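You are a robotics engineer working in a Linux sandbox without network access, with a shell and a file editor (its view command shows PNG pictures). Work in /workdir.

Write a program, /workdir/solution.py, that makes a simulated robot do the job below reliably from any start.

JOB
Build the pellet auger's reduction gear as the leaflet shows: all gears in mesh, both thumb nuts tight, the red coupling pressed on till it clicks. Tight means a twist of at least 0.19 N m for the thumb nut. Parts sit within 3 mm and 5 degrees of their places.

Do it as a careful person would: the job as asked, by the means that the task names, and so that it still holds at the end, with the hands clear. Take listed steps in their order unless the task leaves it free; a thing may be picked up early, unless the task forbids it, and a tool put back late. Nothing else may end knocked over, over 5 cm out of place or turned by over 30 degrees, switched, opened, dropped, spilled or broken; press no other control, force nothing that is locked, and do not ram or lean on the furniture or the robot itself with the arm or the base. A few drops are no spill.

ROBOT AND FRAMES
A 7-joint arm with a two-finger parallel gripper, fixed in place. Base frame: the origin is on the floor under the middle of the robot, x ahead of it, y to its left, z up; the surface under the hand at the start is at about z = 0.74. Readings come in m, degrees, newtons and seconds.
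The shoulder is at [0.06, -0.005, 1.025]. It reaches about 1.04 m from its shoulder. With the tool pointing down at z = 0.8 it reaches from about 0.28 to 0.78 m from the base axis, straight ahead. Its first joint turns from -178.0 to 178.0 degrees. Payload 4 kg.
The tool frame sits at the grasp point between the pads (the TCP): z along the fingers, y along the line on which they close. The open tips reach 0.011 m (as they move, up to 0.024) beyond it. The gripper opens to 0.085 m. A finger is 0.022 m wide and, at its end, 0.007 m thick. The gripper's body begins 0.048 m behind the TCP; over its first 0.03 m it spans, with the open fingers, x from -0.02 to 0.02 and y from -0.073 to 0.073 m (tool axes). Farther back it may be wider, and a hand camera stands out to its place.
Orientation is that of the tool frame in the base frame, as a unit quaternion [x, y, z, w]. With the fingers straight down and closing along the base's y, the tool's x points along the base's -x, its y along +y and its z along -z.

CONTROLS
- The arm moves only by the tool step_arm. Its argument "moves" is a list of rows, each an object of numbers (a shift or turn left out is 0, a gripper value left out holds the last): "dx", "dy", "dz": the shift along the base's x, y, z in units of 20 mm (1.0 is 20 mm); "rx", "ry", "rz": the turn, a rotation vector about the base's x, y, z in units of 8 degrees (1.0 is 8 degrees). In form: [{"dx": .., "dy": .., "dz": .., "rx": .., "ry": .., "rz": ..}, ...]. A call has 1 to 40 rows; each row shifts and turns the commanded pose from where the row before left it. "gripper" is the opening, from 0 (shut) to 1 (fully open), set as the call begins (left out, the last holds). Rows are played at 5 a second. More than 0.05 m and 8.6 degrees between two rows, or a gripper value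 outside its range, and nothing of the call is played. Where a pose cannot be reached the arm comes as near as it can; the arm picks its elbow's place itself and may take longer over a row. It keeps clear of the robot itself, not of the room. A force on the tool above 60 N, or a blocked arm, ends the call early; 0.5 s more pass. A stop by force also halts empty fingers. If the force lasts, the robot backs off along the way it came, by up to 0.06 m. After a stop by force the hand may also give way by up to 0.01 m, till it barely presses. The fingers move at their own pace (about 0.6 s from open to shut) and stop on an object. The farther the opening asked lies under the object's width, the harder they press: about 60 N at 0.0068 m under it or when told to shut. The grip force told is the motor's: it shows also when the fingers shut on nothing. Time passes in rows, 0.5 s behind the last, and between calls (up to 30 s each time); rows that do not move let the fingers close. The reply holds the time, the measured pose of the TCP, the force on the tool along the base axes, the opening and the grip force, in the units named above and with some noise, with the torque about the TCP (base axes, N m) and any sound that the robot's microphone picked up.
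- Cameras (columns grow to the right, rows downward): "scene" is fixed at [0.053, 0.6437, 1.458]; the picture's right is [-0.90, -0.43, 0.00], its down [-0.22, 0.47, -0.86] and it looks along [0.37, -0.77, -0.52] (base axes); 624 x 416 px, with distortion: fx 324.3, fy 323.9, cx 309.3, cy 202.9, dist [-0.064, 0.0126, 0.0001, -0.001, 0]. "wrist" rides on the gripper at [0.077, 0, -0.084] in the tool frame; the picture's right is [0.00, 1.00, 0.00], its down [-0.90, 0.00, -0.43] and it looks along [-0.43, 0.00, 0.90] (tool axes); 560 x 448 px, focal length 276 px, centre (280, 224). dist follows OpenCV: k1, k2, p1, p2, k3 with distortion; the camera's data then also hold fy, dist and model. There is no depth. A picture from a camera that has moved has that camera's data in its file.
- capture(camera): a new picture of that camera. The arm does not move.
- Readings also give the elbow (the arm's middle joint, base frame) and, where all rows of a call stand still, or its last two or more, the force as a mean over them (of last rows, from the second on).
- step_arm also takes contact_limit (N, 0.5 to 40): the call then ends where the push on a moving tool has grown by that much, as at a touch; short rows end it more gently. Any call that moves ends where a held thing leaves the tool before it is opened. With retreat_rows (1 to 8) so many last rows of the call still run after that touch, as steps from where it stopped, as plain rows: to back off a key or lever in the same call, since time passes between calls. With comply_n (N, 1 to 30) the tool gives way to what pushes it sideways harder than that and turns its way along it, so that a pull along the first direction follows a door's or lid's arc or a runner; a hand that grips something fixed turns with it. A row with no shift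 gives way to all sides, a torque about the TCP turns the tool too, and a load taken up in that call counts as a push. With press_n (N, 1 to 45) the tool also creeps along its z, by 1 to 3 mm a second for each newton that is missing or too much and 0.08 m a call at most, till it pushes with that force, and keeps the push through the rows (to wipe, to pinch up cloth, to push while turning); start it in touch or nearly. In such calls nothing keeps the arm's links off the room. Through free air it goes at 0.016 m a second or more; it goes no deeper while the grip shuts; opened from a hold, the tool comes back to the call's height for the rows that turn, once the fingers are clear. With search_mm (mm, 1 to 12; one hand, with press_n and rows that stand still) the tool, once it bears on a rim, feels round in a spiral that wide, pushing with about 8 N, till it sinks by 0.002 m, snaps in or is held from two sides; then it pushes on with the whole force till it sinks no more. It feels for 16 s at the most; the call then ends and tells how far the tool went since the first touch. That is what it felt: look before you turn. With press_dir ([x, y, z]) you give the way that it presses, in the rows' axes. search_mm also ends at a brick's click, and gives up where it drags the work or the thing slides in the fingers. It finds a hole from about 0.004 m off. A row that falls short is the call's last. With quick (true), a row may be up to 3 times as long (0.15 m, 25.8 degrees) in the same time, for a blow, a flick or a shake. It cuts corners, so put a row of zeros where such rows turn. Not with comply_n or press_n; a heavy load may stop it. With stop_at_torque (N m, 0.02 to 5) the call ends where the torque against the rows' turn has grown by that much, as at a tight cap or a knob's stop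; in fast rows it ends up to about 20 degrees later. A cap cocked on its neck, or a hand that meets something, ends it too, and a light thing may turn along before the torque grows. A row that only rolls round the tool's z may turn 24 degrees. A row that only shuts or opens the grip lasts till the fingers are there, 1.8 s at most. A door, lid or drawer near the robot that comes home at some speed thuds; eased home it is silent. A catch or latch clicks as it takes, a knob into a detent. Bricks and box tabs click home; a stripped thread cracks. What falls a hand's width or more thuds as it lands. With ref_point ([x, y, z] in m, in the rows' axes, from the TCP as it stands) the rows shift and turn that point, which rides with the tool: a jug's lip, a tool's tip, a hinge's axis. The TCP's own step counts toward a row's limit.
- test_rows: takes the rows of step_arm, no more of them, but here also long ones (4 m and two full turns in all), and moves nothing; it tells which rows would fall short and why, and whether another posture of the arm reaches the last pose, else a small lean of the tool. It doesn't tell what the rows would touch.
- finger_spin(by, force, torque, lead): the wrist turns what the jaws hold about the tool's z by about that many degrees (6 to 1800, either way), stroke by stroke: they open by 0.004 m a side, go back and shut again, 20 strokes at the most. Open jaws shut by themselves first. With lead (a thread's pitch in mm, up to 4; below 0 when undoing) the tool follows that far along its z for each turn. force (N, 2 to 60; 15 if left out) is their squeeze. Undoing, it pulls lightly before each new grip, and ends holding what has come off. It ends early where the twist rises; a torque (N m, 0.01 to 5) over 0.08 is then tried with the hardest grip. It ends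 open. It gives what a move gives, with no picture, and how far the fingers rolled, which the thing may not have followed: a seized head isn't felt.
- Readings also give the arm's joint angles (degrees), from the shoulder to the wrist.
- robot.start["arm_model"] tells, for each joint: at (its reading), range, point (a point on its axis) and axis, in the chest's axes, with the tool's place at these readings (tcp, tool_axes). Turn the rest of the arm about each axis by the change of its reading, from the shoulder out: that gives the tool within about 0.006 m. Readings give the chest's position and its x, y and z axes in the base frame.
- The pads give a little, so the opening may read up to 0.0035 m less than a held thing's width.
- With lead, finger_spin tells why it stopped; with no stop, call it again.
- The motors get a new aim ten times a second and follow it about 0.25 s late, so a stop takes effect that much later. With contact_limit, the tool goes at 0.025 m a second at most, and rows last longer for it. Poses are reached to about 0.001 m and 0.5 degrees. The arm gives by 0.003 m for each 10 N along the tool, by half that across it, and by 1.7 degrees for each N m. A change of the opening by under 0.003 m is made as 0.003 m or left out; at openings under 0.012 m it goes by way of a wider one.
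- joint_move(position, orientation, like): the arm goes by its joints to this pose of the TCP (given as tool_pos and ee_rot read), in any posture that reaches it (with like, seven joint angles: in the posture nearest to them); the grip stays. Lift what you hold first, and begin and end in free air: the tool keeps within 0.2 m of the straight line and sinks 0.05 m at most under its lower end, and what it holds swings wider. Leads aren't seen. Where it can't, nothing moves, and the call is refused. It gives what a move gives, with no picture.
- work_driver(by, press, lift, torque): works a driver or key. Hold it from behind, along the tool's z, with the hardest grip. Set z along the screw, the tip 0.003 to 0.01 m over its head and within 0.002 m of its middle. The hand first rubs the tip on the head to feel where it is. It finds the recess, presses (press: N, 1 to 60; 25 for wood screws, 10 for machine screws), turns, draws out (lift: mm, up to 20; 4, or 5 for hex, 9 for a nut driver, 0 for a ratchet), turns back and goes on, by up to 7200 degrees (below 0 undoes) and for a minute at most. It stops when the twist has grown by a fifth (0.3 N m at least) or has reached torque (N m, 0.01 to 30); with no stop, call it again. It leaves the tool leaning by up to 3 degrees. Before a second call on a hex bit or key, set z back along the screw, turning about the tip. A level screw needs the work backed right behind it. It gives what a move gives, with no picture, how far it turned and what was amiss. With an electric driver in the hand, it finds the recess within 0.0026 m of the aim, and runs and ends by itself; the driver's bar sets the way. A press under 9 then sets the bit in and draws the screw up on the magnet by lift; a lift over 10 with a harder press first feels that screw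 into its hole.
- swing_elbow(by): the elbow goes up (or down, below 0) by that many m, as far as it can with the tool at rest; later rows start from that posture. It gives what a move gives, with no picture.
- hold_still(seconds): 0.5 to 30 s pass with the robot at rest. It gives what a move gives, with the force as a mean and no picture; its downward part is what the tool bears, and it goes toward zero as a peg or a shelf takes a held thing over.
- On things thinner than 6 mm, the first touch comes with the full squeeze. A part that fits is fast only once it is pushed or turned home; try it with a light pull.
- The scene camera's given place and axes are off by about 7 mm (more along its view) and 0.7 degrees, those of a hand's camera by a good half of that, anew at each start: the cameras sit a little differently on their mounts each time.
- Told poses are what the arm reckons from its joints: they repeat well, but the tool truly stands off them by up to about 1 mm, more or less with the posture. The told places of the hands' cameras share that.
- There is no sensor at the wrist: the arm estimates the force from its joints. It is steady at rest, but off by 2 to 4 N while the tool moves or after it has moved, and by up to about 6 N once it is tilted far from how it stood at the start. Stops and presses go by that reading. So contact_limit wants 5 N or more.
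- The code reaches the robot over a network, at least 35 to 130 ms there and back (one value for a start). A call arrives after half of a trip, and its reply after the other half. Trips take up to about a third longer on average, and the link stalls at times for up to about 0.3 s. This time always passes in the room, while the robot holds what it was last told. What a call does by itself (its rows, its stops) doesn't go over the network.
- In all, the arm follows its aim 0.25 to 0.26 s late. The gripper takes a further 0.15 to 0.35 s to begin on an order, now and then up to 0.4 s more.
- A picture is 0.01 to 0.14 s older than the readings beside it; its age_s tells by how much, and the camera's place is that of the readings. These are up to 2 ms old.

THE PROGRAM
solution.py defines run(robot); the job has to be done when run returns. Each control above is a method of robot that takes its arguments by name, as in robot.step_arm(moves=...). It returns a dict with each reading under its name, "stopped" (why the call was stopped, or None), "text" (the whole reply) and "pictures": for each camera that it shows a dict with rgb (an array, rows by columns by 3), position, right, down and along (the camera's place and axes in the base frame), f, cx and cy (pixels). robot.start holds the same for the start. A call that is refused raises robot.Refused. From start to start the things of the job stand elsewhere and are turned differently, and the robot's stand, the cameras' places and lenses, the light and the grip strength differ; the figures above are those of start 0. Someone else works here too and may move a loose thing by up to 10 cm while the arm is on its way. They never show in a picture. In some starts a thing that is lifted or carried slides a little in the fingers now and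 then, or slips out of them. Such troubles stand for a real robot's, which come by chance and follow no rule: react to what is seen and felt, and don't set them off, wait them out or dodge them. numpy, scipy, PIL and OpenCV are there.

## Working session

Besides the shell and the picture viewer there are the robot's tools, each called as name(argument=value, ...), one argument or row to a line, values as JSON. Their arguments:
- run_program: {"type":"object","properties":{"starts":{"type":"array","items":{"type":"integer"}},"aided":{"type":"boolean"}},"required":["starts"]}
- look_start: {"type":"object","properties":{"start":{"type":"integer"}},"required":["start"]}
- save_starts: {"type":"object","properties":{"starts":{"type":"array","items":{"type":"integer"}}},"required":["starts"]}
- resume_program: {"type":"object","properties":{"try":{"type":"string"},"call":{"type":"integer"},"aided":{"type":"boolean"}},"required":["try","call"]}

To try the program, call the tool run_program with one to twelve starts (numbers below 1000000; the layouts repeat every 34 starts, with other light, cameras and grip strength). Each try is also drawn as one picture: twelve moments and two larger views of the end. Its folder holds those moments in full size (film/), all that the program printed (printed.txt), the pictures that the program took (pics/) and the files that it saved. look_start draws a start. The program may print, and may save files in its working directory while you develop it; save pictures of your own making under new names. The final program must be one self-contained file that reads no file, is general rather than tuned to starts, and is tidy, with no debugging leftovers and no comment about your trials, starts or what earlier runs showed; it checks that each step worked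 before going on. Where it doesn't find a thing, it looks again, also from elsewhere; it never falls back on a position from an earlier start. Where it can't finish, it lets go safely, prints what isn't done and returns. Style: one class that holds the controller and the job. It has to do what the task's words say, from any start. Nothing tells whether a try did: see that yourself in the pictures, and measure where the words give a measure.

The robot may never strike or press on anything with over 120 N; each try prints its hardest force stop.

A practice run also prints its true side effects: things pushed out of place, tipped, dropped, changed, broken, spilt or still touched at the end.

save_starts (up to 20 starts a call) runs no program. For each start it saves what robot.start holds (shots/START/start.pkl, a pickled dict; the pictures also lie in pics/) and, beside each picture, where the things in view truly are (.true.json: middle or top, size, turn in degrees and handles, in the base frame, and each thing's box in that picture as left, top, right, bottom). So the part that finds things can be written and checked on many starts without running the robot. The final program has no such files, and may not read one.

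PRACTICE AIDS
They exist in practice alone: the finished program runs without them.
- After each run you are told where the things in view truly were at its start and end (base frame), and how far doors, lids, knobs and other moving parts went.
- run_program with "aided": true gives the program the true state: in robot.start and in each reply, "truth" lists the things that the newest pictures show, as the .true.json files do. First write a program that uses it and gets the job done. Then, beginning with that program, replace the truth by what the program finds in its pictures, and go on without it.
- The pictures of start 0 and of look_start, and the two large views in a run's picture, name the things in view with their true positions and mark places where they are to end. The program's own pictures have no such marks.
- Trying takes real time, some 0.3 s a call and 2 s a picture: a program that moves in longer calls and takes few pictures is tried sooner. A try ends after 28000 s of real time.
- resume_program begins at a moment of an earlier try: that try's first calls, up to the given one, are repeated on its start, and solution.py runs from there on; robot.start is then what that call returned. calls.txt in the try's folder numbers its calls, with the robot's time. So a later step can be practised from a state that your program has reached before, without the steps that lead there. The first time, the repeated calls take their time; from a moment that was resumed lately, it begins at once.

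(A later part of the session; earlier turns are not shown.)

run_program(
  starts=[89,70,84,105,101,107,68,92,41,78,79,82],
  aided=true,
)

```text
start 89: the program ran to its end; ended at 1538 s after 839 calls; force stops 0; side effects: none; picture: runs/029_start89/film.png
truly, at the start (base frame, m): gear base middle [0.465, 0.368, 0.779], turned -43.0 degrees; sealed bearing middle [0.062, 0.556, 0.744], turned -143.0 degrees; axle pin middle [0.306, 0.5, 0.78], turned -45.0 degrees; double gear middle [0.392, 0.27, 0.764], turned -83.0 degrees; long spacer middle [0.532, 0.494, 0.76], turned -112.0 degrees; sealed bearing middle [0.84, 0.079, 0.744], turned -60.0 degrees; sealed bearing middle [0.609, 0.0, 0.756], turned -7.0 degrees; axle pin middle [0.607, 0.191, 0.78], turned -46.0 degrees; double gear middle [0.713, 0.191, 0.765], turned 132.0 degrees; short spacer middle [0.782, 0.405, 0.746], turned -11.0 degrees; long spacer middle [0.711, -0.027, 0.76], turned -36.0 degrees; brass gear wheel middle [0.623, 0.366, 0.778], turned 49.0 degrees; motor pinion middle [0.528, 0.01, 0.775], turned 52.0 degrees; bearing plate middle [0.405, 0.267, 0.745], turned 145.0 degrees; thumb nut middle [0.338, 0.661, 0.76], turned -175.0 degrees; thumb nut middle [0.669, -0.083, 0.748], turned 23.0 degrees
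truly, at the end (base frame, m): gear base middle [0.465, 0.368, 0.779], turned -43.0 degrees; axle pin middle [0.451, 0.381, 0.774], turned -59.0 degrees; double gear middle [0.451, 0.381, 0.769], turned -123.0 degrees; long spacer middle [0.385, 0.443, 0.776], turned -90.0 degrees; sealed bearing middle [0.507, 0.329, 0.806], turned 64.0 degrees; axle pin middle [0.479, 0.355, 0.774], turned 27.0 degrees; double gear middle [0.479, 0.355, 0.782], turned 119.0 degrees; long spacer middle [0.545, 0.293, 0.776], turned -19.0 degrees; brass gear wheel middle [0.423, 0.408, 0.789], turned 68.0 degrees; motor pinion middle [0.507, 0.329, 0.786], turned 85.0 degrees; bearing plate middle [0.465, 0.368, 0.802], turned 137.0 degrees; thumb nut middle [0.385, 0.444, 0.815], turned 140.0 degrees; thumb nut middle [0.545, 0.293, 0.815], turned 67.0 degrees; drive coupling middle [0.423, 0.408, 0.825], turned 25.0 degrees; parts board middle [0.251, 0.555, 0.754], turned -45.0 degrees
Step 15: the bearing slipped from the fingers.
Step 17: the nut slipped from the fingers.
The reduction gear is built.
sim 1538 real 5146 cpu 52 MB 442

start 70: the program ran to its end; ended at 1427 s after 773 calls; force stops 0; side effects: none; picture: runs/029_start70/film.png
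truly, at the start (base frame, m): gear base middle [0.535, 0.096, 0.779], turned -92.0 degrees; sealed bearing middle [0.421, 0.025, 0.752], turned 124.0 degrees; sealed bearing middle [0.457, 0.268, 0.756], turned 50.0 degrees; double gear middle [0.451, 0.531, 0.753], turned -28.0 degrees; short spacer middle [0.627, 0.188, 0.746], turned -19.0 degrees; long spacer middle [0.407, 0.255, 0.772], turned -123.0 degrees; sealed bearing middle [0.373, 0.137, 0.754], turned 131.0 degrees; sealed bearing middle [0.348, -0.095, 0.744], turned 168.0 degrees; axle pin middle [0.509, -0.193, 0.78], turned -89.0 degrees; double gear middle [0.649, 0.035, 0.753], turned -42.0 degrees; short spacer middle [0.597, -0.106, 0.746], turned -64.0 degrees; long spacer middle [0.522, -0.395, 0.76], turned -9.0 degrees; brass gear wheel middle [0.336, 0.414, 0.778], turned 143.0 degrees; motor pinion middle [0.489, -0.422, 0.753], turned -177.0 degrees; bearing plate middle [0.395, 0.07, 0.745], turned -90.0 degrees; thumb nut middle [0.355, 0.236, 0.748], turned -151.0 degrees
truly, at the end (base frame, m): gear base middle [0.535, 0.097, 0.779], turned -92.0 degrees; axle pin middle [0.535, 0.116, 0.774], turned -104.0 degrees; double gear middle [0.535, 0.077, 0.782], turned -28.0 degrees; sealed bearing middle [0.533, 0.039, 0.806], turned -133.0 degrees; axle pin middle [0.534, 0.077, 0.774], turned -56.0 degrees; double gear middle [0.536, 0.115, 0.769], turned 29.0 degrees; long spacer middle [0.532, -0.013, 0.776], turned -9.0 degrees; brass gear wheel middle [0.537, 0.154, 0.789], turned 98.0 degrees; motor pinion middle [0.533, 0.039, 0.786], turned -146.0 degrees; bearing plate middle [0.535, 0.097, 0.802], turned -92.0 degrees; thumb nut middle [0.531, -0.013, 0.815], turned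 145.0 degrees; thumb nut middle [0.538, 0.206, 0.815], turned 109.0 degrees; drive coupling middle [0.537, 0.154, 0.825], turned 83.0 degrees; parts board middle [0.52, 0.365, 0.754], turned -90.0 degrees; leaflet middle [0.829, 0.16, 0.873], turned -97.0 degrees
Step 15: the bearing is no longer where it was.
The reduction gear is built.
sim 1427 real 4975 cpu 55 MB 446

start 84: the program ran to its end; ended at 1462 s after 752 calls; force stops 0; side effects: none; picture: runs/029_start84/film.png
truly, at the start (base frame, m): gear base middle [0.371, 0.373, 0.779], turned 137.0 degrees; sealed bearing middle [0.38, 0.193, 0.744], turned -102.0 degrees; sealed bearing middle [0.288, 0.194, 0.744], turned 82.0 degrees; axle pin middle [0.235, 0.5, 0.78], turned -45.0 degrees; double gear middle [0.39, 0.589, 0.753], turned 37.0 degrees; short spacer middle [0.191, 0.477, 0.758], turned -159.0 degrees; long spacer middle [0.324, 0.319, 0.76], turned -91.0 degrees; sealed bearing middle [0.453, 0.168, 0.744], turned -81.0 degrees; sealed bearing middle [0.379, 0.085, 0.744], turned -50.0 degrees; axle pin middle [0.562, 0.146, 0.78], turned -43.0 degrees; double gear middle [0.584, 0.205, 0.765], turned 24.0 degrees; short spacer middle [0.494, 0.247, 0.746], turned 45.0 degrees; long spacer middle [0.462, 0.004, 0.749], turned -46.0 degrees; brass gear wheel middle [0.267, 0.286, 0.778], turned -77.0 degrees; motor pinion middle [0.738, 0.034, 0.775], turned -8.0 degrees; bearing plate middle [0.466, 0.417, 0.745], turned 139.0 degrees
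truly, at the end (base frame, m): gear base middle [0.371, 0.373, 0.779], turned 137.0 degrees; axle pin middle [0.385, 0.36, 0.774], turned -72.0 degrees; double gear middle [0.385, 0.36, 0.769], turned -37.0 degrees; long spacer middle [0.452, 0.297, 0.776], turned -121.0 degrees; sealed bearing middle [0.33, 0.413, 0.806], turned -5.0 degrees; axle pin middle [0.358, 0.386, 0.774], turned -2.0 degrees; double gear middle [0.358, 0.386, 0.782], turned 101.0 degrees; long spacer middle [0.292, 0.449, 0.776], turned -157.0 degrees; brass gear wheel middle [0.414, 0.334, 0.789], turned -84.0 degrees; motor pinion middle [0.33, 0.413, 0.786], turned 59.0 degrees; bearing plate middle [0.372, 0.373, 0.802], turned -43.0 degrees; thumb nut middle [0.292, 0.449, 0.815], turned 96.0 degrees; thumb nut middle [0.451, 0.297, 0.815], turned -2.0 degrees; drive coupling middle [0.414, 0.334, 0.825], turned -167.0 degrees; parts board middle [0.619, 0.093, 0.754], turned -43.0 degrees; parts board middle [0.18, 0.555, 0.754], turned -45.0 degrees
The reduction gear is built.
sim 1462 real 5099 cpu 41 MB 447

start 105: the program ran to its end; ended at 1620 s after 882 calls; force stops 0; side effects: none; picture: runs/029_start105/film.png
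truly, at the start (base frame, m): gear base middle [0.436, 0.412, 0.779], turned 126.0 degrees; sealed bearing middle [0.345, 0.15, 0.744], turned 66.0 degrees; double gear middle [0.262, 0.741, 0.753], turned -167.0 degrees; long spacer middle [0.161, 0.763, 0.76], turned 76.0 degrees; sealed bearing middle [0.335, 0.344, 0.744], turned 82.0 degrees; sealed bearing middle [0.232, 0.248, 0.744], turned 114.0 degrees; axle pin middle [0.528, 0.121, 0.78], turned -36.0 degrees; double gear middle [0.67, -0.035, 0.753], turned -174.0 degrees; short spacer middle [0.577, 0.261, 0.747], turned 42.0 degrees; long spacer middle [0.593, 0.048, 0.772], turned -68.0 degrees; brass gear wheel middle [0.0, 0.594, 0.778], turned -143.0 degrees; motor pinion middle [0.508, 0.473, 0.775], turned 63.0 degrees; bearing plate middle [0.336, 0.245, 0.745], turned -44.0 degrees; thumb nut middle [0.448, 0.21, 0.748], turned 69.0 degrees; drive coupling middle [0.037, 0.481, 0.752], turned 61.0 degrees; leaflet middle [0.562, 0.618, 0.873], turned -47.0 degrees
truly, at the end (base frame, m): gear base middle [0.437, 0.412, 0.779], turned 126.0 degrees; sealed bearing middle [0.403, 0.459, 0.806], turned -53.0 degrees; axle pin middle [0.448, 0.397, 0.774], turned -67.0 degrees; double gear middle [0.448, 0.397, 0.769], turned 103.0 degrees; long spacer middle [0.372, 0.501, 0.776], turned 37.0 degrees; axle pin middle [0.425, 0.428, 0.774], turned 62.0 degrees; double gear middle [0.426, 0.428, 0.782], turned -78.0 degrees; long spacer middle [0.502, 0.324, 0.776], turned -72.0 degrees; brass gear wheel middle [0.471, 0.367, 0.789], turned 164.0 degrees; motor pinion middle [0.403, 0.459, 0.786], turned 68.0 degrees; bearing plate middle [0.437, 0.413, 0.802], turned 126.0 degrees; thumb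 nut middle [0.371, 0.501, 0.815], turned 12.0 degrees; thumb nut middle [0.502, 0.324, 0.815], turned 57.0 degrees; drive coupling middle [0.471, 0.367, 0.825], turned 23.0 degrees; parts board middle [0.591, 0.074, 0.754], turned -36.0 degrees; leaflet middle [0.562, 0.618, 0.873], turned -47.0 degrees
Step 4: the bearing does not go in.
The reduction gear is built.
sim 1620 real 5730 cpu 50 MB 442

start 101: the program ran to its end; ended at 1679 s after 950 calls; force stops 0; side effects: none; picture: runs/029_start101/film.png
truly, at the start (base frame, m): gear base middle [0.496, 0.373, 0.779], turned 49.0 degrees; sealed bearing middle [0.328, 0.698, 0.756], turned 128.0 degrees; sealed bearing middle [0.204, 0.467, 0.756], turned -129.0 degrees; axle pin middle [0.266, 0.59, 0.78], turned -29.0 degrees; double gear middle [0.375, 0.487, 0.753], turned 157.0 degrees; short spacer middle [0.26, 0.484, 0.747], turned 61.0 degrees; long spacer middle [0.411, 0.547, 0.76], turned 52.0 degrees; sealed bearing middle [0.248, 0.302, 0.744], turned 117.0 degrees; sealed bearing middle [0.645, 0.382, 0.752], turned 57.0 degrees; axle pin middle [0.576, 0.257, 0.78], turned -45.0 degrees; double gear middle [0.574, 0.039, 0.753], turned -170.0 degrees; short spacer middle [0.694, 0.037, 0.746], turned -150.0 degrees; long spacer middle [0.677, -0.008, 0.76], turned -102.0 degrees; brass gear wheel middle [0.073, 0.5, 0.777], turned -76.0 degrees; motor pinion middle [0.354, 0.156, 0.775], turned -166.0 degrees; bearing plate middle [0.377, 0.427, 0.745], turned -140.0 degrees
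truly, at the end (base frame, m): gear base middle [0.496, 0.373, 0.779], turned 49.0 degrees; sealed bearing middle [0.534, 0.417, 0.806], turned 93.0 degrees; sealed bearing middle [0.459, 0.33, 0.806], turned 141.0 degrees; double gear middle [0.483, 0.359, 0.769], turned 127.0 degrees; sealed bearing middle [0.534, 0.417, 0.755], turned 107.0 degrees; axle pin middle [0.483, 0.359, 0.774], turned -39.0 degrees; double gear middle [0.508, 0.388, 0.782], turned -144.0 degrees; brass gear wheel middle [0.459, 0.33, 0.789], turned -10.0 degrees; motor pinion middle [0.533, 0.417, 0.786], turned 163.0 degrees; bearing plate middle [0.496, 0.374, 0.802], turned -131.0 degrees; thumb nut middle [0.568, 0.456, 0.815], turned 163.0 degrees; thumb nut middle [0.424, 0.29, 0.815], turned -81.0 degrees; drive coupling middle [0.459, 0.33, 0.825], turned 83.0 degrees; parts board middle [0.63, 0.202, 0.754], turned -45.0 degrees
Step 12: the pinion slipped from the fingers.
Step 16: the nut slipped from the fingers.
The reduction gear is built.
sim 1679 real 5696 cpu 62 MB 443

start 107: the program ran to its end; ended at 1463 s after 789 calls; force stops 1, the hardest at 60 N; side effects: none; picture: runs/029_start107/film.png
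truly, at the start (base frame, m): gear base middle [0.407, 0.478, 0.779], turned 111.0 degrees; sealed bearing middle [0.018, 0.72, 0.744], turned 129.0 degrees; sealed bearing middle [0.225, 0.468, 0.751], turned 93.0 degrees; axle pin middle [0.235, 0.571, 0.78], turned -45.0 degrees; double gear middle [0.259, 0.343, 0.764], turned 84.0 degrees; short spacer middle [0.293, 0.431, 0.746], turned 44.0 degrees; long spacer middle [0.233, 0.793, 0.76], turned 130.0 degrees; sealed bearing middle [0.28, 0.239, 0.752], turned 116.0 degrees; sealed bearing middle [0.459, 0.283, 0.744], turned 127.0 degrees; axle pin middle [0.533, 0.236, 0.78], turned -38.0 degrees; double gear middle [0.326, 0.318, 0.753], turned -139.0 degrees; short spacer middle [0.653, 0.085, 0.758], turned -12.0 degrees; long spacer middle [0.493, 0.335, 0.76], turned -138.0 degrees; brass gear wheel middle [0.156, 0.644, 0.789], turned 85.0 degrees; motor pinion middle [0.736, 0.306, 0.775], turned -121.0 degrees; bearing plate middle [0.266, 0.345, 0.745], turned -68.0 degrees
truly, at the end (base frame, m): gear base middle [0.407, 0.478, 0.779], turned 111.0 degrees; axle pin middle [0.414, 0.461, 0.774], turned -74.0 degrees; double gear middle [0.4, 0.496, 0.782], turned 102.0 degrees; sealed bearing middle [0.428, 0.425, 0.806], turned 134.0 degrees; double gear middle [0.414, 0.46, 0.769], turned -59.0 degrees; long spacer middle [0.447, 0.376, 0.776], turned -148.0 degrees; brass gear wheel middle [0.429, 0.426, 0.789], turned -5.0 degrees; bearing plate middle [0.408, 0.479, 0.802], turned -69.0 degrees; thumb nut middle [0.447, 0.376, 0.815], turned 67.0 degrees; thumb nut middle [0.368, 0.581, 0.815], turned 126.0 degrees; drive coupling middle [0.428, 0.426, 0.825], turned -154.0 degrees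; parts board middle [0.594, 0.188, 0.754], turned -38.0 degrees; parts board middle [0.18, 0.626, 0.754], turned -45.0 degrees; leaflet middle [0.661, 0.584, 0.873], turned -48.0 degrees
The reduction gear is built.
sim 1463 real 5156 cpu 54 MB 442

start 68: the program ran to its end; ended at 1490 s after 813 calls; force stops 1, the hardest at 60 N; side effects: none; picture: runs/029_start68/film.png
truly, at the start (base frame, m): gear base middle [0.509, -0.117, 0.779], turned 64.0 degrees; sealed bearing middle [0.542, 0.076, 0.756], turned -140.0 degrees; sealed bearing middle [0.373, 0.229, 0.756], turned 58.0 degrees; axle pin middle [0.433, 0.091, 0.78], turned -89.0 degrees; double gear middle [0.251, 0.244, 0.753], turned -24.0 degrees; short spacer middle [0.473, 0.266, 0.758], turned 179.0 degrees; long spacer middle [0.665, 0.008, 0.76], turned 94.0 degrees; sealed bearing middle [0.357, -0.494, 0.752], turned 17.0 degrees; sealed bearing middle [0.56, -0.426, 0.756], turned -28.0 degrees; axle pin middle [0.526, -0.358, 0.78], turned -99.0 degrees; double gear middle [0.272, -0.192, 0.758], turned -140.0 degrees; short spacer middle [0.455, -0.482, 0.758], turned -22.0 degrees; long spacer middle [0.632, -0.265, 0.76], turned -117.0 degrees; brass gear wheel middle [0.349, -0.082, 0.788], turned -121.0 degrees; motor pinion middle [0.473, -0.404, 0.787], turned -100.0 degrees; bearing plate middle [0.337, -0.12, 0.745], turned -101.0 degrees
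truly, at the end (base frame, m): gear base middle [0.509, -0.117, 0.779], turned 64.0 degrees; sealed bearing middle [0.484, -0.169, 0.806], turned 4.0 degrees; axle pin middle [0.501, -0.134, 0.774], turned -115.0 degrees; double gear middle [0.518, -0.1, 0.782], turned -66.0 degrees; sealed bearing middle [0.535, -0.066, 0.806], turned 37.0 degrees; axle pin middle [0.518, -0.1, 0.774], turned -75.0 degrees; double gear middle [0.501, -0.134, 0.769], turned -137.0 degrees; long spacer middle [0.461, -0.216, 0.776], turned -83.0 degrees; brass gear wheel middle [0.484, -0.169, 0.789], turned -135.0 degrees; motor pinion middle [0.535, -0.066, 0.786], turned -13.0 degrees; bearing plate middle [0.51, -0.117, 0.802], turned 64.0 degrees; thumb nut middle [0.461, -0.215, 0.815], turned 8.0 degrees; thumb nut middle [0.558, -0.018, 0.815], turned -115.0 degrees; drive coupling middle [0.484, -0.169, 0.825], turned -31.0 degrees; parts board middle [0.513, -0.436, 0.754], turned -99.0 degrees; leaflet middle [0.814, -0.021, 0.873], turned -91.0 degrees
Step 12: the pinion slipped from the fingers.
Step 15: the bearing slipped from the fingers.
The reduction gear is built.
sim 1490 real 4773 cpu 63 MB 447

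start 92: the program ran to its end; ended at 1517 s after 769 calls; force stops 0; side effects: none; picture: runs/029_start92/film.png
truly, at the start (base frame, m): gear base middle [0.491, -0.148, 0.779], turned -75.0 degrees; sealed bearing middle [0.262, -0.099, 0.744], turned -92.0 degrees; sealed bearing middle [0.372, -0.255, 0.744], turned -12.0 degrees; axle pin middle [0.47, 0.087, 0.78], turned -90.0 degrees; double gear middle [0.376, 0.054, 0.765], turned -171.0 degrees; short spacer middle [0.671, 0.008, 0.746], turned 76.0 degrees; long spacer middle [0.659, -0.075, 0.76], turned -10.0 degrees; sealed bearing middle [0.612, -0.171, 0.744], turned 89.0 degrees; sealed bearing middle [0.616, -0.578, 0.744], turned -114.0 degrees; axle pin middle [0.47, -0.347, 0.78], turned -90.0 degrees; double gear middle [0.269, -0.237, 0.753], turned -131.0 degrees; long spacer middle [0.303, -0.435, 0.76], turned -58.0 degrees; brass gear wheel middle [0.428, 0.341, 0.778], turned 30.0 degrees; motor pinion middle [0.604, -0.417, 0.787], turned -114.0 degrees; bearing plate middle [0.281, -0.076, 0.751], turned -91.0 degrees; thumb nut middle [0.299, 0.192, 0.748], turned -92.0 degrees
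truly, at the end (base frame, m): gear base middle [0.491, -0.148, 0.779], turned -75.0 degrees; sealed bearing middle [0.506, -0.204, 0.806], turned -62.0 degrees; axle pin middle [0.496, -0.167, 0.774], turned -124.0 degrees; double gear middle [0.486, -0.13, 0.769], turned 135.0 degrees; long spacer middle [0.463, -0.042, 0.776], turned -30.0 degrees; sealed bearing middle [0.477, -0.093, 0.807], turned -45.0 degrees; axle pin middle [0.486, -0.13, 0.774], turned -68.0 degrees; double gear middle [0.495, -0.167, 0.782], turned -101.0 degrees; brass gear wheel middle [0.477, -0.093, 0.789], turned -27.0 degrees; motor pinion middle [0.505, -0.204, 0.786], turned -106.0 degrees; bearing plate middle [0.491, -0.149, 0.802], turned -75.0 degrees; thumb nut middle [0.518, -0.255, 0.815], turned -179.0 degrees; thumb nut middle [0.463, -0.042, 0.815], turned -157.0 degrees; drive coupling middle [0.477, -0.093, 0.825], turned -14.0 degrees; parts board middle [0.47, 0.165, 0.754], turned -90.0 degrees; leaflet middle [0.82, -0.202, 0.873], turned -87.0 degrees
Step 16: the nut is no longer where it was.
The reduction gear is built.
sim 1517 real 5033 cpu 62 MB 442

start 41: the program ran to its end; ended at 1570 s after 860 calls; force stops 0; side effects: none; picture: runs/029_start41/film.png
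truly, at the start (base frame, m): gear base middle [0.442, 0.4, 0.779], turned -45.0 degrees; sealed bearing middle [0.101, 0.449, 0.744], turned -29.0 degrees; sealed bearing middle [0.077, 0.684, 0.744], turned 14.0 degrees; axle pin middle [0.278, 0.554, 0.78], turned -47.0 degrees; double gear middle [0.297, 0.38, 0.753], turned 124.0 degrees; short spacer middle [0.278, 0.451, 0.746], turned -177.0 degrees; long spacer middle [0.239, 0.696, 0.772], turned -103.0 degrees; sealed bearing middle [0.557, 0.408, 0.744], turned 67.0 degrees; sealed bearing middle [0.697, 0.076, 0.756], turned 149.0 degrees; axle pin middle [0.639, 0.227, 0.78], turned -44.0 degrees; double gear middle [0.385, 0.322, 0.753], turned 75.0 degrees; short spacer middle [0.462, 0.235, 0.746], turned 35.0 degrees; long spacer middle [0.819, 0.19, 0.772], turned 74.0 degrees; brass gear wheel middle [0.216, 0.812, 0.778], turned -72.0 degrees; motor pinion middle [0.451, 0.523, 0.775], turned -120.0 degrees; bearing plate middle [0.279, 0.281, 0.745], turned 146.0 degrees
truly, at the end (base frame, m): gear base middle [0.442, 0.4, 0.779], turned -45.0 degrees; sealed bearing middle [0.482, 0.36, 0.806], turned -31.0 degrees; axle pin middle [0.428, 0.414, 0.774], turned -75.0 degrees; double gear middle [0.455, 0.387, 0.782], turned 67.0 degrees; sealed bearing middle [0.401, 0.441, 0.806], turned 147.0 degrees; axle pin middle [0.455, 0.386, 0.774], turned -3.0 degrees; double gear middle [0.428, 0.414, 0.769], turned 149.0 degrees; brass gear wheel middle [0.402, 0.441, 0.789], turned -85.0 degrees; motor pinion middle [0.482, 0.359, 0.786], turned -120.0 degrees; bearing plate middle [0.442, 0.4, 0.802], turned -45.0 degrees; thumb nut middle [0.52, 0.322, 0.815], turned 3.0 degrees; thumb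 nut middle [0.364, 0.478, 0.815], turned 177.0 degrees; drive coupling middle [0.402, 0.441, 0.825], turned -148.0 degrees; parts board middle [0.224, 0.611, 0.754], turned -47.0 degrees; leaflet middle [0.657, 0.603, 0.873], turned -44.0 degrees
Step 4: the bearing is no longer where it was.
Step 18: the coupling slipped from the fingers.
The reduction gear is built.
sim 1570 real 5517 cpu 44 MB 438

start 78: the program ran to its end; ended at 2354 s after 899 calls; force stops 0; side effects: auger nut on the floor; picture: runs/029_start78/film.png
truly, at the start (base frame, m): gear base middle [0.521, 0.314, 0.779], turned 136.0 degrees; sealed bearing middle [0.394, 0.165, 0.744], turned 53.0 degrees; sealed bearing middle [0.582, 0.374, 0.744], turned -121.0 degrees; axle pin middle [0.354, 0.498, 0.78], turned -42.0 degrees; double gear middle [0.4, 0.669, 0.753], turned 75.0 degrees; short spacer middle [0.248, 0.505, 0.758], turned 123.0 degrees; long spacer middle [0.178, 0.392, 0.76], turned -4.0 degrees; sealed bearing middle [0.718, 0.329, 0.744], turned 175.0 degrees; sealed bearing middle [0.705, -0.067, 0.756], turned -16.0 degrees; axle pin middle [0.648, 0.142, 0.78], turned -46.0 degrees; double gear middle [0.6, -0.063, 0.753], turned -71.0 degrees; short spacer middle [0.56, 0.1, 0.758], turned 173.0 degrees; long spacer middle [0.853, 0.077, 0.772], turned -56.0 degrees; brass gear wheel middle [0.269, 0.35, 0.778], turned -145.0 degrees; motor pinion middle [0.62, 0.407, 0.775], turned 129.0 degrees; bearing plate middle [0.423, 0.243, 0.745], turned -41.0 degrees
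truly, at the end (base frame, m): gear base middle [0.521, 0.314, 0.779], turned 135.0 degrees; sealed bearing middle [0.481, 0.354, 0.755], turned 18.0 degrees; axle pin middle [0.481, 0.56, 0.744], turned -70.0 degrees; double gear middle [0.535, 0.3, 0.769], turned 33.0 degrees; long spacer middle [0.599, 0.236, 0.776], turned 64.0 degrees; sealed bearing middle [0.563, 0.273, 0.808], turned 133.0 degrees; sealed bearing middle [0.481, 0.355, 0.806], turned 42.0 degrees; axle pin middle [0.535, 0.3, 0.775], turned -19.0 degrees; double gear middle [0.499, 0.321, 0.773], turned -67.0 degrees; long spacer middle [0.444, 0.391, 0.776], turned 37.0 degrees; brass gear wheel middle [0.562, 0.273, 0.789], turned 178.0 degrees; motor pinion middle [0.481, 0.355, 0.786], turned 129.0 degrees; bearing plate middle [0.522, 0.314, 0.802], turned -45.0 degrees; thumb nut middle [0.599, 0.236, 0.815], turned 108.0 degrees; drive coupling middle [0.085, 0.561, 0.752], turned 19.0 degrees; parts board middle [0.702, 0.085, 0.754], turned -46.0 degrees
Step 10: the long spacer slipped from the fingers.
Step 13: the plate does not sit in its place.
Step 16: the nut does not come tight.
dev cap
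sim 2290 real 10474 cpu 56 MB 443

start 79: the program ran to its end; ended at 1640 s after 887 calls; force stops 0; side effects: none; picture: runs/029_start79/film.png
truly, at the start (base frame, m): gear base middle [0.408, 0.316, 0.779], turned -46.0 degrees; sealed bearing middle [0.228, 0.223, 0.744], turned -84.0 degrees; sealed bearing middle [0.378, 0.218, 0.752], turned 5.0 degrees; axle pin middle [0.297, 0.485, 0.78], turned -49.0 degrees; double gear middle [0.061, 0.399, 0.753], turned 122.0 degrees; short spacer middle [0.322, 0.304, 0.746], turned -5.0 degrees; long spacer middle [0.436, 0.432, 0.76], turned 72.0 degrees; sealed bearing middle [0.612, -0.129, 0.744], turned 173.0 degrees; sealed bearing middle [0.824, 0.052, 0.744], turned -113.0 degrees; axle pin middle [0.549, 0.169, 0.78], turned -44.0 degrees; double gear middle [0.607, 0.148, 0.765], turned -120.0 degrees; short spacer middle [0.812, 0.283, 0.746], turned -79.0 degrees; long spacer middle [0.59, 0.352, 0.76], turned 61.0 degrees; brass gear wheel middle [0.433, 0.517, 0.777], turned 129.0 degrees; motor pinion middle [0.709, 0.186, 0.787], turned -11.0 degrees; bearing plate middle [0.336, 0.223, 0.745], turned -45.0 degrees
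truly, at the end (base frame, m): gear base middle [0.408, 0.316, 0.779], turned -46.0 degrees; axle pin middle [0.395, 0.33, 0.774], turned -69.0 degrees; double gear middle [0.421, 0.302, 0.782], turned 122.0 degrees; long spacer middle [0.331, 0.395, 0.776], turned 101.0 degrees; sealed bearing middle [0.368, 0.357, 0.807], turned -117.0 degrees; sealed bearing middle [0.448, 0.275, 0.806], turned -77.0 degrees; axle pin middle [0.421, 0.302, 0.774], turned -25.0 degrees; double gear middle [0.395, 0.33, 0.769], turned -143.0 degrees; brass gear wheel middle [0.368, 0.357, 0.789], turned 62.0 degrees; motor pinion middle [0.448, 0.275, 0.786], turned 9.0 degrees; bearing plate middle [0.408, 0.316, 0.802], turned -46.0 degrees; thumb nut middle [0.331, 0.394, 0.815], turned 28.0 degrees; thumb nut middle [0.485, 0.237, 0.815], turned -15.0 degrees; drive coupling middle [0.368, 0.357, 0.825], turned 6.0 degrees; parts board middle [0.246, 0.545, 0.754], turned -49.0 degrees; leaflet middle [0.644, 0.581, 0.873], turned -42.0 degrees
Step 7: the double gear slipped from the fingers.
Step 8: the fingers did not close on the short spacer.
Step 9: the double gear does not go in.
Step 15: the bearing slipped from the fingers.
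The reduction gear is built.
sim 1640 real 5879 cpu 60 MB 445

start 82: the program ran to its end; ended at 1402 s after 765 calls; force stops 0; side effects: none; picture: runs/029_start82/film.png
truly, at the start (base frame, m): gear base middle [0.476, 0.333, 0.779], turned 27.0 degrees; sealed bearing middle [0.479, 0.541, 0.744], turned 63.0 degrees; sealed bearing middle [0.404, 0.781, 0.744], turned -24.0 degrees; axle pin middle [0.271, 0.535, 0.78], turned -45.0 degrees; double gear middle [0.27, 0.46, 0.753], turned -143.0 degrees; short spacer middle [0.123, 0.422, 0.746], turned -53.0 degrees; long spacer middle [0.038, 0.655, 0.76], turned -86.0 degrees; sealed bearing middle [0.757, 0.133, 0.752], turned -120.0 degrees; sealed bearing middle [0.415, 0.148, 0.744], turned 19.0 degrees; axle pin middle [0.587, 0.239, 0.78], turned -40.0 degrees; double gear middle [0.67, 0.208, 0.765], turned -161.0 degrees; short spacer middle [0.788, 0.19, 0.758], turned 107.0 degrees; long spacer middle [0.586, -0.025, 0.76], turned -168.0 degrees; brass gear wheel middle [0.35, 0.718, 0.778], turned -128.0 degrees; motor pinion middle [0.707, 0.026, 0.775], turned -56.0 degrees; bearing plate middle [0.353, 0.461, 0.745], turned -124.0 degrees
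truly, at the end (base frame, m): gear base middle [0.477, 0.333, 0.779], turned 27.0 degrees; sealed bearing middle [0.528, 0.36, 0.806], turned -9.0 degrees; axle pin middle [0.494, 0.342, 0.774], turned -78.0 degrees; double gear middle [0.494, 0.342, 0.782], turned -157.0 degrees; long spacer middle [0.575, 0.384, 0.776], turned -135.0 degrees; sealed bearing middle [0.426, 0.307, 0.806], turned -166.0 degrees; axle pin middle [0.46, 0.324, 0.774], turned -28.0 degrees; double gear middle [0.46, 0.324, 0.769], turned -137.0 degrees; long spacer middle [0.379, 0.283, 0.776], turned -133.0 degrees; brass gear wheel middle [0.426, 0.307, 0.789], turned -159.0 degrees; motor pinion middle [0.528, 0.36, 0.786], turned -11.0 degrees; bearing plate middle [0.477, 0.333, 0.802], turned -153.0 degrees; thumb nut middle [0.574, 0.384, 0.815], turned 7.0 degrees; thumb nut middle [0.379, 0.282, 0.815], turned 46.0 degrees; drive coupling middle [0.426, 0.307, 0.825], turned 32.0 degrees; parts board middle [0.647, 0.189, 0.754], turned -40.0 degrees
The reduction gear is built.
sim 1402 real 5087 cpu 47 MB 442
```

```bash
cd /workdir && grep -n '!!\|attempt' runs/029_start78/trace.txt | cut -c1-200; cat tr.sh
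```

```text
1:   0.0 attempt <pin -19.2 6> 0
126: 172.5 attempt <pin 19.2 6> 0
173: 203.1 attempt <bearing -57.5 11> 0
235: 248.8 attempt <bearing 57.5 11> 0
298: 314.7 attempt <short spacer 19.2 16> 0
366: 378.9 attempt <wheel -57.5 10.5> 0
416: 415.7 attempt <double gear -19.2 16> 0
462: 452.3 attempt <short spacer -19.2 43> 0
508: 484.9 attempt <double gear 19.2 29> 0
557: 521.9 attempt <long spacer -111 16> 0
582: 542.5   !! the long spacer slipped from the fingers
583: 542.5 attempt <long spacer -111 16> 1
653: 610.1 attempt <long spacer 111 16> 0
705: 657.8 attempt <pinion 57.5 11.5> 0
751: 688.4 attempt <plate 0 57> 0
923: 875.5  !! the plate does not sit in its place
924: 875.5 attempt <plate 0 57> 1
945: 883.2 attempt <bearing -57.5 62> 0
1073: 986.9 attempt <bearing 57.5 62> 0
1190:1128.0 attempt <nut -111 67> 0
1327:2108.5    !! the nut does not come tight
1328:2108.5 attempt <nut -111 67> 1
1411:    self.attempt(STEPS[self.done], setbacks)
1416:  File "solution.py", line 2017, in attempt
#!/bin/bash
# tr.sh RUN START [from to] : compact trace
f=$(ls -d /workdir/runs/$(printf %03d $((10#$1)))_start$2)/trace.txt
awk -v a=${3:-0} -v b=${4:-99999} '$1>=a && $1<=b' $f | grep -v "look v" | sed -E 's/ q\[[-0-9 ]+\] / /; s/step_ moves: /m/; s/stopped in row ([0-9]+): the force on the tool changed by as much as was asked.*/TOUCH\1/; s/contact_limit/cl/; s/gripper/g/; s/\[ +/[/g; s/ +\]/]/g; s/([0-9.]) +([-0-9])/\1 \2/g; s/([^0-9])0\.([0-9])/\1.\2/g' | cut -c1-${W:-260}
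```

View /workdir/runs/029_start78/film.png

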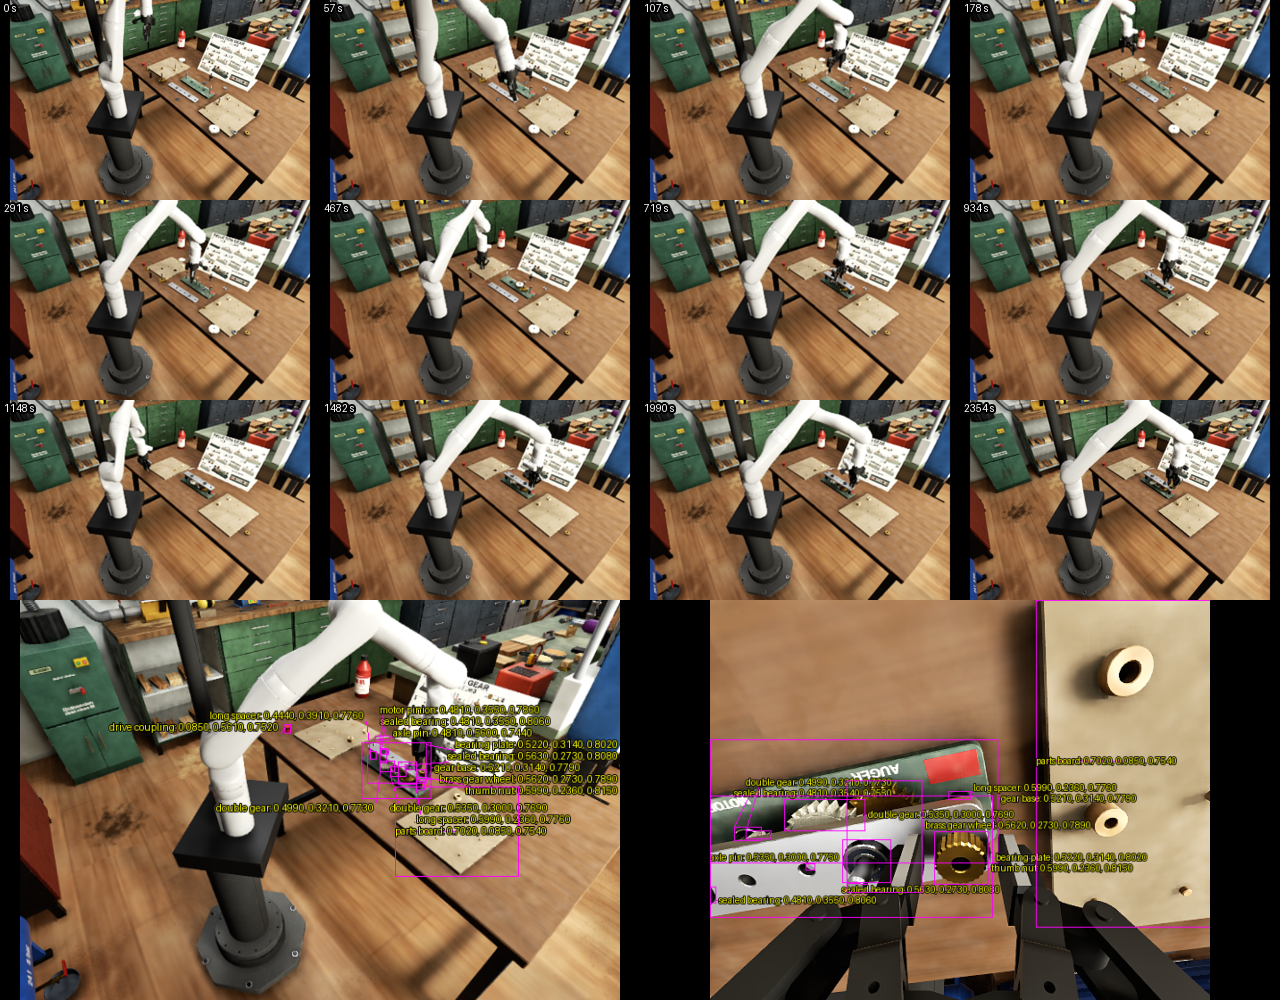

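```bash
cd /workdir && W=210 ./tr.sh 29 78 688 885
```

```text
 688.4    .446 m1, g: .59 p[.4808 .3528 .8683] F[1.1 .5 1.2] w.0505 
 688.4    check_base [v146] -> True <base [.5223 .3124 .74] t0 y135.4 m.64>
 688.4    find_on_axis [v146] -> <pinion [.4814 .3532 .7515] t1 m.44 q1.42>
 688.4   seen_height -> 11.52
 688.4  bring_home -> True
 688.4 attempt <plate 0 57> 0
 688.4  inspect <plate [.4234 .242 .74] t0 y139.4 m.69>
 691.0   .448 m9, g: 1 p[.3507 .3138 .9148] e[.1 .4 -.2] .2 F[2. 1.9 1.2] w.0853 
 693.6   .450 m9, g: 1 p[.4484 .2582 .9145] e[.2 -.6 -.5] .2 F[.9 .4 0.] w.0853 
 696.1   .452 m9, g: 1 p[.4626 .1482 .915] e[-.5 .2 -0.] .6 F[2. 2. .5] w.0853 
 696.1   fit_plate  -> <plate [.4238 .2426 .7412] t0 y139.5 m.72>
 696.1   find_parts [] -> []
 696.1  inspect -> <plate [.4238 .2426 .74] t0 y139.5 m.72> cpu1.1
 696.1  plan  -> <plan c.66 skew0 tilt0 held[-0. 0. 23.8] w46 lift.0 q[108. -0. 31. -75.] goal[.5223 .3124 .797] gt0 q[79. 0. 54. -79.]>
 696.1  pick <plate [.4238 .2426 .74] t0 y139.5 m.72>
 701.2   .454 m14, g: .66 p[.4237 .2423 .7938] e[-.1 -.3 -0.] .5 F[1.1 .6 2.2] w.0565 
 702.1   .456 m1 p[.4228 .2437 .7897] e[-.2 1. -.2] .3 F[.8 1.3 1.3] w.0565 
 704.0   .457 m6, cl: 8 p[.4227 .2425 .7638] e[-.3 -.2 -.1] .2 F[1. 1.1 2.8] w.0565 
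 705.0   .458 m2 p[.4227 .2422 .7639] e[-.3 -.5 0.] .5 F[1.7 .4 1.4] w.0565 
 706.9   .459 m1, g: .0 p[.4231 .2426 .7643] F[1.2 .5 2.] w.046 
 708.7   .461 m5 p[.4236 .2427 .7843] e[.6 .1 .3] .0 L20.5 F[1.3 -.1 -3.] w.046 
 709.9   .462 m3 p[.4228 .2422 .8093] e[-.4 -.4 .2] .1 L45.5 F[1.1 .7 -4.1] w.046 
 709.9   fit_held v152 -> <held plate [-.1 0. 23.8] a-.0 m.78>
 709.9  line_up 
 712.0   .464 m7 p[.473 .2625 .8727] e[-.2 .1 -.1] .1 L108.9 F[.2 .4 -2.] w.046 
 712.0   fit_held v153 -> <held plate [-.1 0. 23.8] a-.0 m.60>
 712.0   check_base [v153] -> True <base [.5216 .313 .74] t0 y135.6 m.58>
 714.4   .466 m8 p[.5219 .3136 .8571] e[.2 .6 -.7] .2 L93.3 F[-.8 -.4 -1.4] w.046 
 714.4   fit_held v154 -> <held plate [-.1 0. 23.8] a-.0 m.56>
 715.8   .468 m3 p[.5216 .313 .8542] e[-.1 0. .4] .2 L90.4 F[.6 1.2 -.8] w.046 
 715.8  lower 
 719.1   .469 m14, cl: 6 p[.5217 .3135 .8259] e[.1 .5 6.8] .0 L62.1 F[1. 1.1 -.2] w.046 TOUCH14
 721.4   .470 m8, press_n: 9, comply_n: 2 p[.5219 .3135 .824] L60.2 F[.1 1.5 5.1] w.046 
 722.6   .471 m5, cl: 6 p[.5219 .3134 .824] e[0. -.1 10.] .3 L60.2 F[-.1 1.7 .4] w.046 TOUCH3
 730.5   .472 m8, press_n: 9, search_mm: 4 p[.521 .3127 .824] L60.2 F[-.4 .6 5.9] w.046 the tool went since the first touch: [-.001, -.0008, .0] | stopped in row 8: it sank and bears again, or is held from two 
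 731.8   .473 m5, cl: 6 p[.521 .3129 .824] e[0. .2 10.] .0 L60.2 F[.9 1.3 -.8] w.046 TOUCH3
 734.0   .474 m8, press_n: 9, comply_n: 2 p[.5217 .3133 .8235] L59.7 F[.6 1.6 5.4] w.046 
 735.4   .475 m5, cl: 6 p[.5216 .3134 .8237] e[-.1 .1 10.2] .0 L59.9 F[.2 .1 -1.7] w.046 TOUCH4
 737.6   .476 m8, press_n: 9, comply_n: 2 p[.5219 .3134 .8234] L59.6 F[.3 1. 5.1] w.046 
 738.9   .477 m5, cl: 6 p[.5216 .3133 .8237] e[-.3 -.1 10.3] .0 L59.9 F[-.4 1.1 .4] w.046 TOUCH3
 756.1   .478 m8, press_n: 9, search_mm: 4 p[.521 .313 .8233] L59.5 F[.8 .8 5.8] w.046 the tool went since the first touch: [-.0006, -.0001, -.0001]
 757.3   .479 m5, cl: 6 p[.521 .313 .8234] e[0. 0. 10.1] .3 L59.6 F[1.5 1.4 -.3] w.046 TOUCH3
 759.6   .480 m8, press_n: 9, comply_n: 2 p[.5213 .3134 .8232] L59.4 F[.3 1.1 5.7] w.046 
 760.9   .481 m5, cl: 6 p[.5214 .3136 .8235] e[.1 .2 10.3] .1 L59.7 F[1.4 -.5 -.9] w.046 TOUCH4
 760.9  lower -> True
 762.1  .482 m1, g: .64 p[.5214 .3127 .8235] F[1. .7 .3] w.0545 
 762.1  bring_home 59.68
 762.1   seen_height 
 763.7    .483 m5 p[.5212 .3133 .8523] e[-.2 -0. -0.] .4 F[.7 -.1 .4] w.0545 
 764.5    .484 m1, g: .64 p[.5212 .3133 .8523] F[.8 -.6 -.1] w.0545 
 764.5    check_base [v155] -> True <base [.5211 .3143 .74] t0 y135.3 m.61>
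 764.5    find_on_axis [v155] -> <plate [.5213 .3138 .7989] t1 y135.3 m.58 q1.15>
 768.5    .486 m15, g: 1 p[.5365 .2516 .9217] e[-.2 -.5 -.3] .4 F[.7 .9 1.2] w.0853 
 771.0    .488 m9, g: 1 p[.468 .3501 .9211] e[-.4 -.7 -.9] .3 F[1.6 -.4 1.1] w.0853 
 771.0    check_base [v156,v157] -> True <base [.522 .313 .74] t0 y135.3 m.61>
 771.0    find_on_axis [v156,v157] -> <plate [.5217 .3133 .7997] t1 y135.4 m.70 q1.41>
 771.0   seen_height -> 59.69
 771.0   press_home 59.69 38 .0015
 772.8    .490 m3 p[.4681 .3498 .9417] e[.1 -.3 .6] .0 F[1.1 .3 -.5] w.0853 
 776.4    .491 m15 p[.5224 .3132 .86] e[.4 .2 .1] .3 F[1.4 1.4 1.8] w.0853 
 778.2    .492 m1, g: .0 p[.5225 .3132 .8602] F[1.3 1.4 1.9] w.0 
 779.6    .493 m4 p[.5218 .3129 .84] e[-.2 -.1 .1] .3 F[.7 .8 2.4] w.0 
 781.6    .494 m6, cl: 6 p[.5222 .3132 .8333] e[.3 .2 6.1] .0 F[.1 .6 2.4] w.0 TOUCH6
 781.6    push .8272 20
 782.6     .495 m2 p[.5231 .3135 .8331] F[-1.2 1. 4.4] w.0 
 783.6     .496 m2 p[.5227 .3132 .833] F[-.9 1.7 6.9] w.0 
 784.6     .497 m2 p[.5224 .3133 .8333] F[.4 1.3 8.9] w.0 
 785.6     .498 m2 p[.5226 .3134 .8332] F[-.8 .7 10.3] w.0 
 786.6     .499 m2 p[.5223 .3131 .8332] F[.7 2.8 11.1] w.0 
 787.6     .500 m2 p[.5224 .3133 .8332] F[1. .8 12.8] w.0 
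 788.6     .501 m2 p[.5228 .3134 .8331] F[0. -.8 14.8] w.0 
 789.6     .502 m2 p[.5224 .3131 .8331] F[1.6 1.7 15.5] w.0 
 790.6     .503 m2 p[.5225 .3133 .833] F[1. -1. 18.9] w.0 
 791.6     .504 m2 p[.5227 .3133 .8329] F[-.8 -.9 20.7] w.0 
 792.6     .505 m2 p[.5223 .3131 .8329] F[2.8 1.4 20.] w.0 
 793.6     .506 m2 p[.5223 .3132 .8329] F[2.6 -1.1 22.] w.0 
 794.6     .507 m2 p[.5225 .3133 .8329] F[.5 -2.1 24.] w.0 
 796.2     .508 m5 p[.522 .3131 .8333] e[-.2 -.1 -.1] .6 F[2.8 1.4 1.9] w.0 
 796.2    push -> .8329
 796.2   press_home -> 58.68
 796.2   seen_height 
 797.8    .509 m5 p[.5222 .313 .8556] e[.1 -.2 -.6] .0 F[.8 .4 1.] w.0 
 799.3    .510 m1, g: .59 p[.522 .3129 .8564] F[1.3 .8 .3] w.0505 
 799.3    check_base [v158] -> True <base [.5218 .3132 .74] t0 y135.3 m.65>
 799.3    find_on_axis [v158] -> <plate [.5213 .3136 .7997] t1 y135.3 m.62 q1.24>
 803.2    .512 m15, g: 1 p[.5369 .2517 .9222] e[-.4 .7 .2] .5 F[1.2 1.5 1.6] w.0853 
 805.8    .514 m9, g: 1 p[.4693 .3501 .9222] e[0. .3 .2] .2 F[1.2 .2 .7] w.0853 
 805.8    check_base [v159,v160] -> True <base [.5222 .3128 .74] t0 y135.3 m.65>
 805.8    find_on_axis [v159,v160] -> <plate [.5218 .3133 .7996] t1 y135.4 m.72 q1.44>
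 805.8   seen_height -> 59.64
 805.8   press_home 59.64 52 .0015
 807.5    .516 m3 p[.469 .3499 .9426] e[-.3 -0. .6] .0 F[.9 .5 -1.6] w.0853 
 811.1    .517 m15 p[.5222 .3128 .8593] e[-0. -0. -.6] .4 F[1.1 .9 2.9] w.0853 
 813.8    .518 m1, g: .0 p[.5223 .3128 .8596] F[1.2 .7 3.1] w.0 
 815.0    .519 m3 p[.5222 .3131 .8397] e[-0. .3 -.2] .3 F[2.1 -.1 3.4] w.0 
 816.9    .520 m6, cl: 6 p[.5226 .3133 .8333] e[.4 .4 6.1] .0 F[-.2 -.3 3.5] w.0 TOUCH6
 816.9    push .8272 20
 817.9     .521 m2 p[.5236 .3134 .8331] F[-.1 .5 5.5] w.0 
 818.9     .522 m2 p[.5231 .313 .8331] F[.5 1.1 7.5] w.0 
 820.0     .523 m2 p[.5228 .3134 .8329] F[1.9 .3 8.7] w.0 
 820.9     .524 m2 p[.5231 .3135 .8329] F[.4 -.2 10.6] w.0 
 821.9     .525 m2 p[.523 .3134 .8328] F[1. 1.1 11.9] w.0 
 823.0     .526 m2 p[.5229 .3134 .8328] F[2.3 .2 13.5] w.0 
 824.0     .527 m2 p[.523 .3135 .8327] F[.6 -.4 15.3] w.0 
 825.0     .528 m2 p[.5228 .3133 .8327] F[1.7 2.2 15.7] w.0 
 826.0     .529 m2 p[.5228 .3133 .8327] F[2.7 0. 18.8] w.0 
 827.0     .530 m2 p[.5232 .3135 .8326] F[-1.1 -1.5 21.] w.0 
 828.0     .531 m2 p[.5229 .3133 .8326] F[.9 1.2 22.3] w.0 
 829.0     .532 m2 p[.5228 .3133 .8326] F[2.8 -.6 22.3] w.0 
 830.0     .533 m2 p[.523 .3134 .8325] F[-1.2 -2.5 24.7] w.0 
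 831.6     .534 m5 p[.5226 .3129 .8331] e[0. -.4 .1] .5 F[2.4 1.2 5.4] w.0 
 831.6    push -> .8325
 831.6   press_home -> 58.28
 831.6   seen_height 
 833.2    .535 m5 p[.5218 .3129 .8559] e[-.8 -.3 -.3] .2 F[.4 .7 .6] w.0 
 834.6    .536 m1, g: .59 p[.5218 .3129 .8558] F[.3 .8 .2] w.0508 
 834.6    check_base [v161] -> True <base [.522 .3135 .74] t0 y135.3 m.65>
 834.6    find_on_axis [v161] -> <plate [.5214 .3137 .8001] t1 y135.3 m.60 q1.20>
 838.6    .538 m15, g: 1 p[.5371 .2515 .9218] e[-.4 .3 -.2] .3 F[1.4 1.8 1.3] w.0853 
 841.2    .540 m9, g: 1 p[.4692 .3499 .9215] e[-.2 -.1 -.5] .3 F[1.4 -.2 1.4] w.0853 
 841.2    check_base [v162,v163] -> True <base [.5219 .3131 .74] t0 y135.3 m.62>
 841.2    find_on_axis [v162,v163] -> <plate [.5216 .3137 .8007] t1 y135.3 m.72 q1.44>
 841.2   seen_height -> 60.68
 841.2   press_home 60.68 52 .0025
 842.9    .542 m3 p[.4694 .3499 .9419] e[.1 -.1 .1] .0 F[1.1 .6 -.7] w.0853 
 846.5    .543 m15 p[.5222 .313 .8601] e[.3 -.1 -.8] .3 F[.9 .9 2.] w.0853 
 848.1    .544 m1, g: .0 p[.5222 .313 .86] F[1.1 1.1 2.] w.0 
 849.3    .545 m3 p[.5216 .313 .8409] e[-.3 -.1 0.] .3 F[-.1 .6 3.2] w.0 
 851.3    .546 m6, cl: 6 p[.5225 .3132 .8333] e[.7 .1 6.1] .0 F[.5 1.6 2.3] w.0 TOUCH6
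 851.3    push .8272 20
 852.3     .547 m2 p[.5242 .3136 .8331] F[-.1 1.2 4.2] w.0 
 853.3     .548 m2 p[.5236 .3127 .8331] F[4.2 4.1 5.4] w.0 
 854.3     .549 m2 p[.5234 .3131 .833] F[5.5 .9 7.1] w.0 
 855.3     .550 m2 p[.5237 .3138 .8329] F[1.5 .1 9.2] w.0 
 856.3     .551 m2 p[.5235 .3129 .833] F[5. 3.6 9.5] w.0 
 857.3     .552 m2 p[.5234 .313 .833] F[6. .5 11.3] w.0 
 858.3     .553 m2 p[.5236 .3133 .833] F[3.1 -.2 13.5] w.0 
 859.3     .554 m2 p[.5233 .3129 .833] F[5.4 3.3 14.9] w.0 
 860.3     .555 m2 p[.5232 .313 .833] F[6.7 .1 16.7] w.0 
 861.3     .556 m2 p[.5236 .3134 .8329] F[1.2 -.6 18.8] w.0 
 862.3     .557 m2 p[.5233 .313 .8329] F[4.8 1.5 19.7] w.0 
 863.3     .558 m2 p[.5232 .3131 .8329] F[6. -.6 21.] w.0 
 864.3     .559 m2 p[.5235 .3133 .8329] F[2.8 -1.8 22.8] w.0 
 865.9     .560 m5 p[.5216 .3131 .8333] e[-.9 -.1 -.1] .9 F[1.4 1.4 2.1] w.0 
 865.9    push -> .8329
 865.9   press_home -> 58.68
 865.9   seen_height 
 867.5    .561 m5 p[.5215 .3134 .8558] e[-.7 .2 -.4] .0 F[1.6 -.4 1.3] w.0 
 869.0    .562 m1, g: .59 p[.5215 .3134 .8557] F[1.6 -.7 1.3] w.0505 
 869.0    check_base [v164] -> True <base [.5215 .3135 .74] t0 y135.3 m.60>
 869.0    find_on_axis [v164] -> <plate [.521 .3135 .7993] t1 y135.4 m.62 q1.24>
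 872.9    .564 m15, g: 1 p[.5371 .2518 .9221] e[-0. .5 .1] .3 F[1.1 .3 1.5] w.0853 
 875.5    .566 m9, g: 1 p[.4683 .3504 .9218] e[-.6 .3 -.2] .2 F[1.6 .7 1.5] w.0853 
 875.5    check_base [v165,v166] -> True <base [.522 .313 .74] t0 y135.2 m.60>
 875.5    find_on_axis [v165,v166] -> <plate [.5215 .3132 .7996] t1 y135.4 m.69 q1.39>
 875.5   seen_height -> 59.64
 875.5  bring_home -> False cpu3.3
 875.5  !! the plate does not sit in its place
 875.5 attempt <plate 0 57> 1
 875.5  free_hand 
 876.8   .568 m1, g: 1 p[.4683 .3503 .9218] F[1.8 .5 1.6] w.0853 
 878.0   .569 m3 p[.4687 .3504 .9615] e[.1 .2 -.4] .0 F[.9 .7 -.4] w.0853 
 878.0  free_hand -> True
 878.0  seen_height 
 879.7   .570 m5 p[.4687 .3504 .9617] e[.1 .1 -.1] .1 F[.8 .6 -.2] w.0853 
 880.5   .571 m1, g: 1 p[.4687 .3504 .9617] F[.8 .6 -.2] w.0853 
 880.5   check_base [v167] -> True <base [.5223 .3132 .74] t0 y135.3 m.67>
 880.5   find_on_axis [v167] -> <plate [.5217 .313 .7987] t0 y135.5 m.73 q1.45>
 880.5  seen_height -> 58.65
 880.5  bring_home 58.65
 880.5   seen_height 
 882.4    .573 m5 p[.4687 .3504 .9617] e[0. .1 -0.] .0 F[.8 .6 -.2] w.0853 
 883.2    .574 m1, g: 1 p[.4687 .3504 .9617] F[.9 .6 -.2] w.0853 
 883.2    check_base [v168] -> True <base [.5223 .3132 .74] t0 y135.2 m.67>
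 883.2    find_on_axis [v168] -> <plate [.5217 .313 .7988] t0 y135.5 m.73 q1.45>
 883.2   seen_height -> 58.76
 883.2  bring_home -> True
 883.2 attempt <bearing -57.5 62> 0
 883.2  inspect <bearing [.7193 .328 .7404] t0 m.68 q2.18>
```

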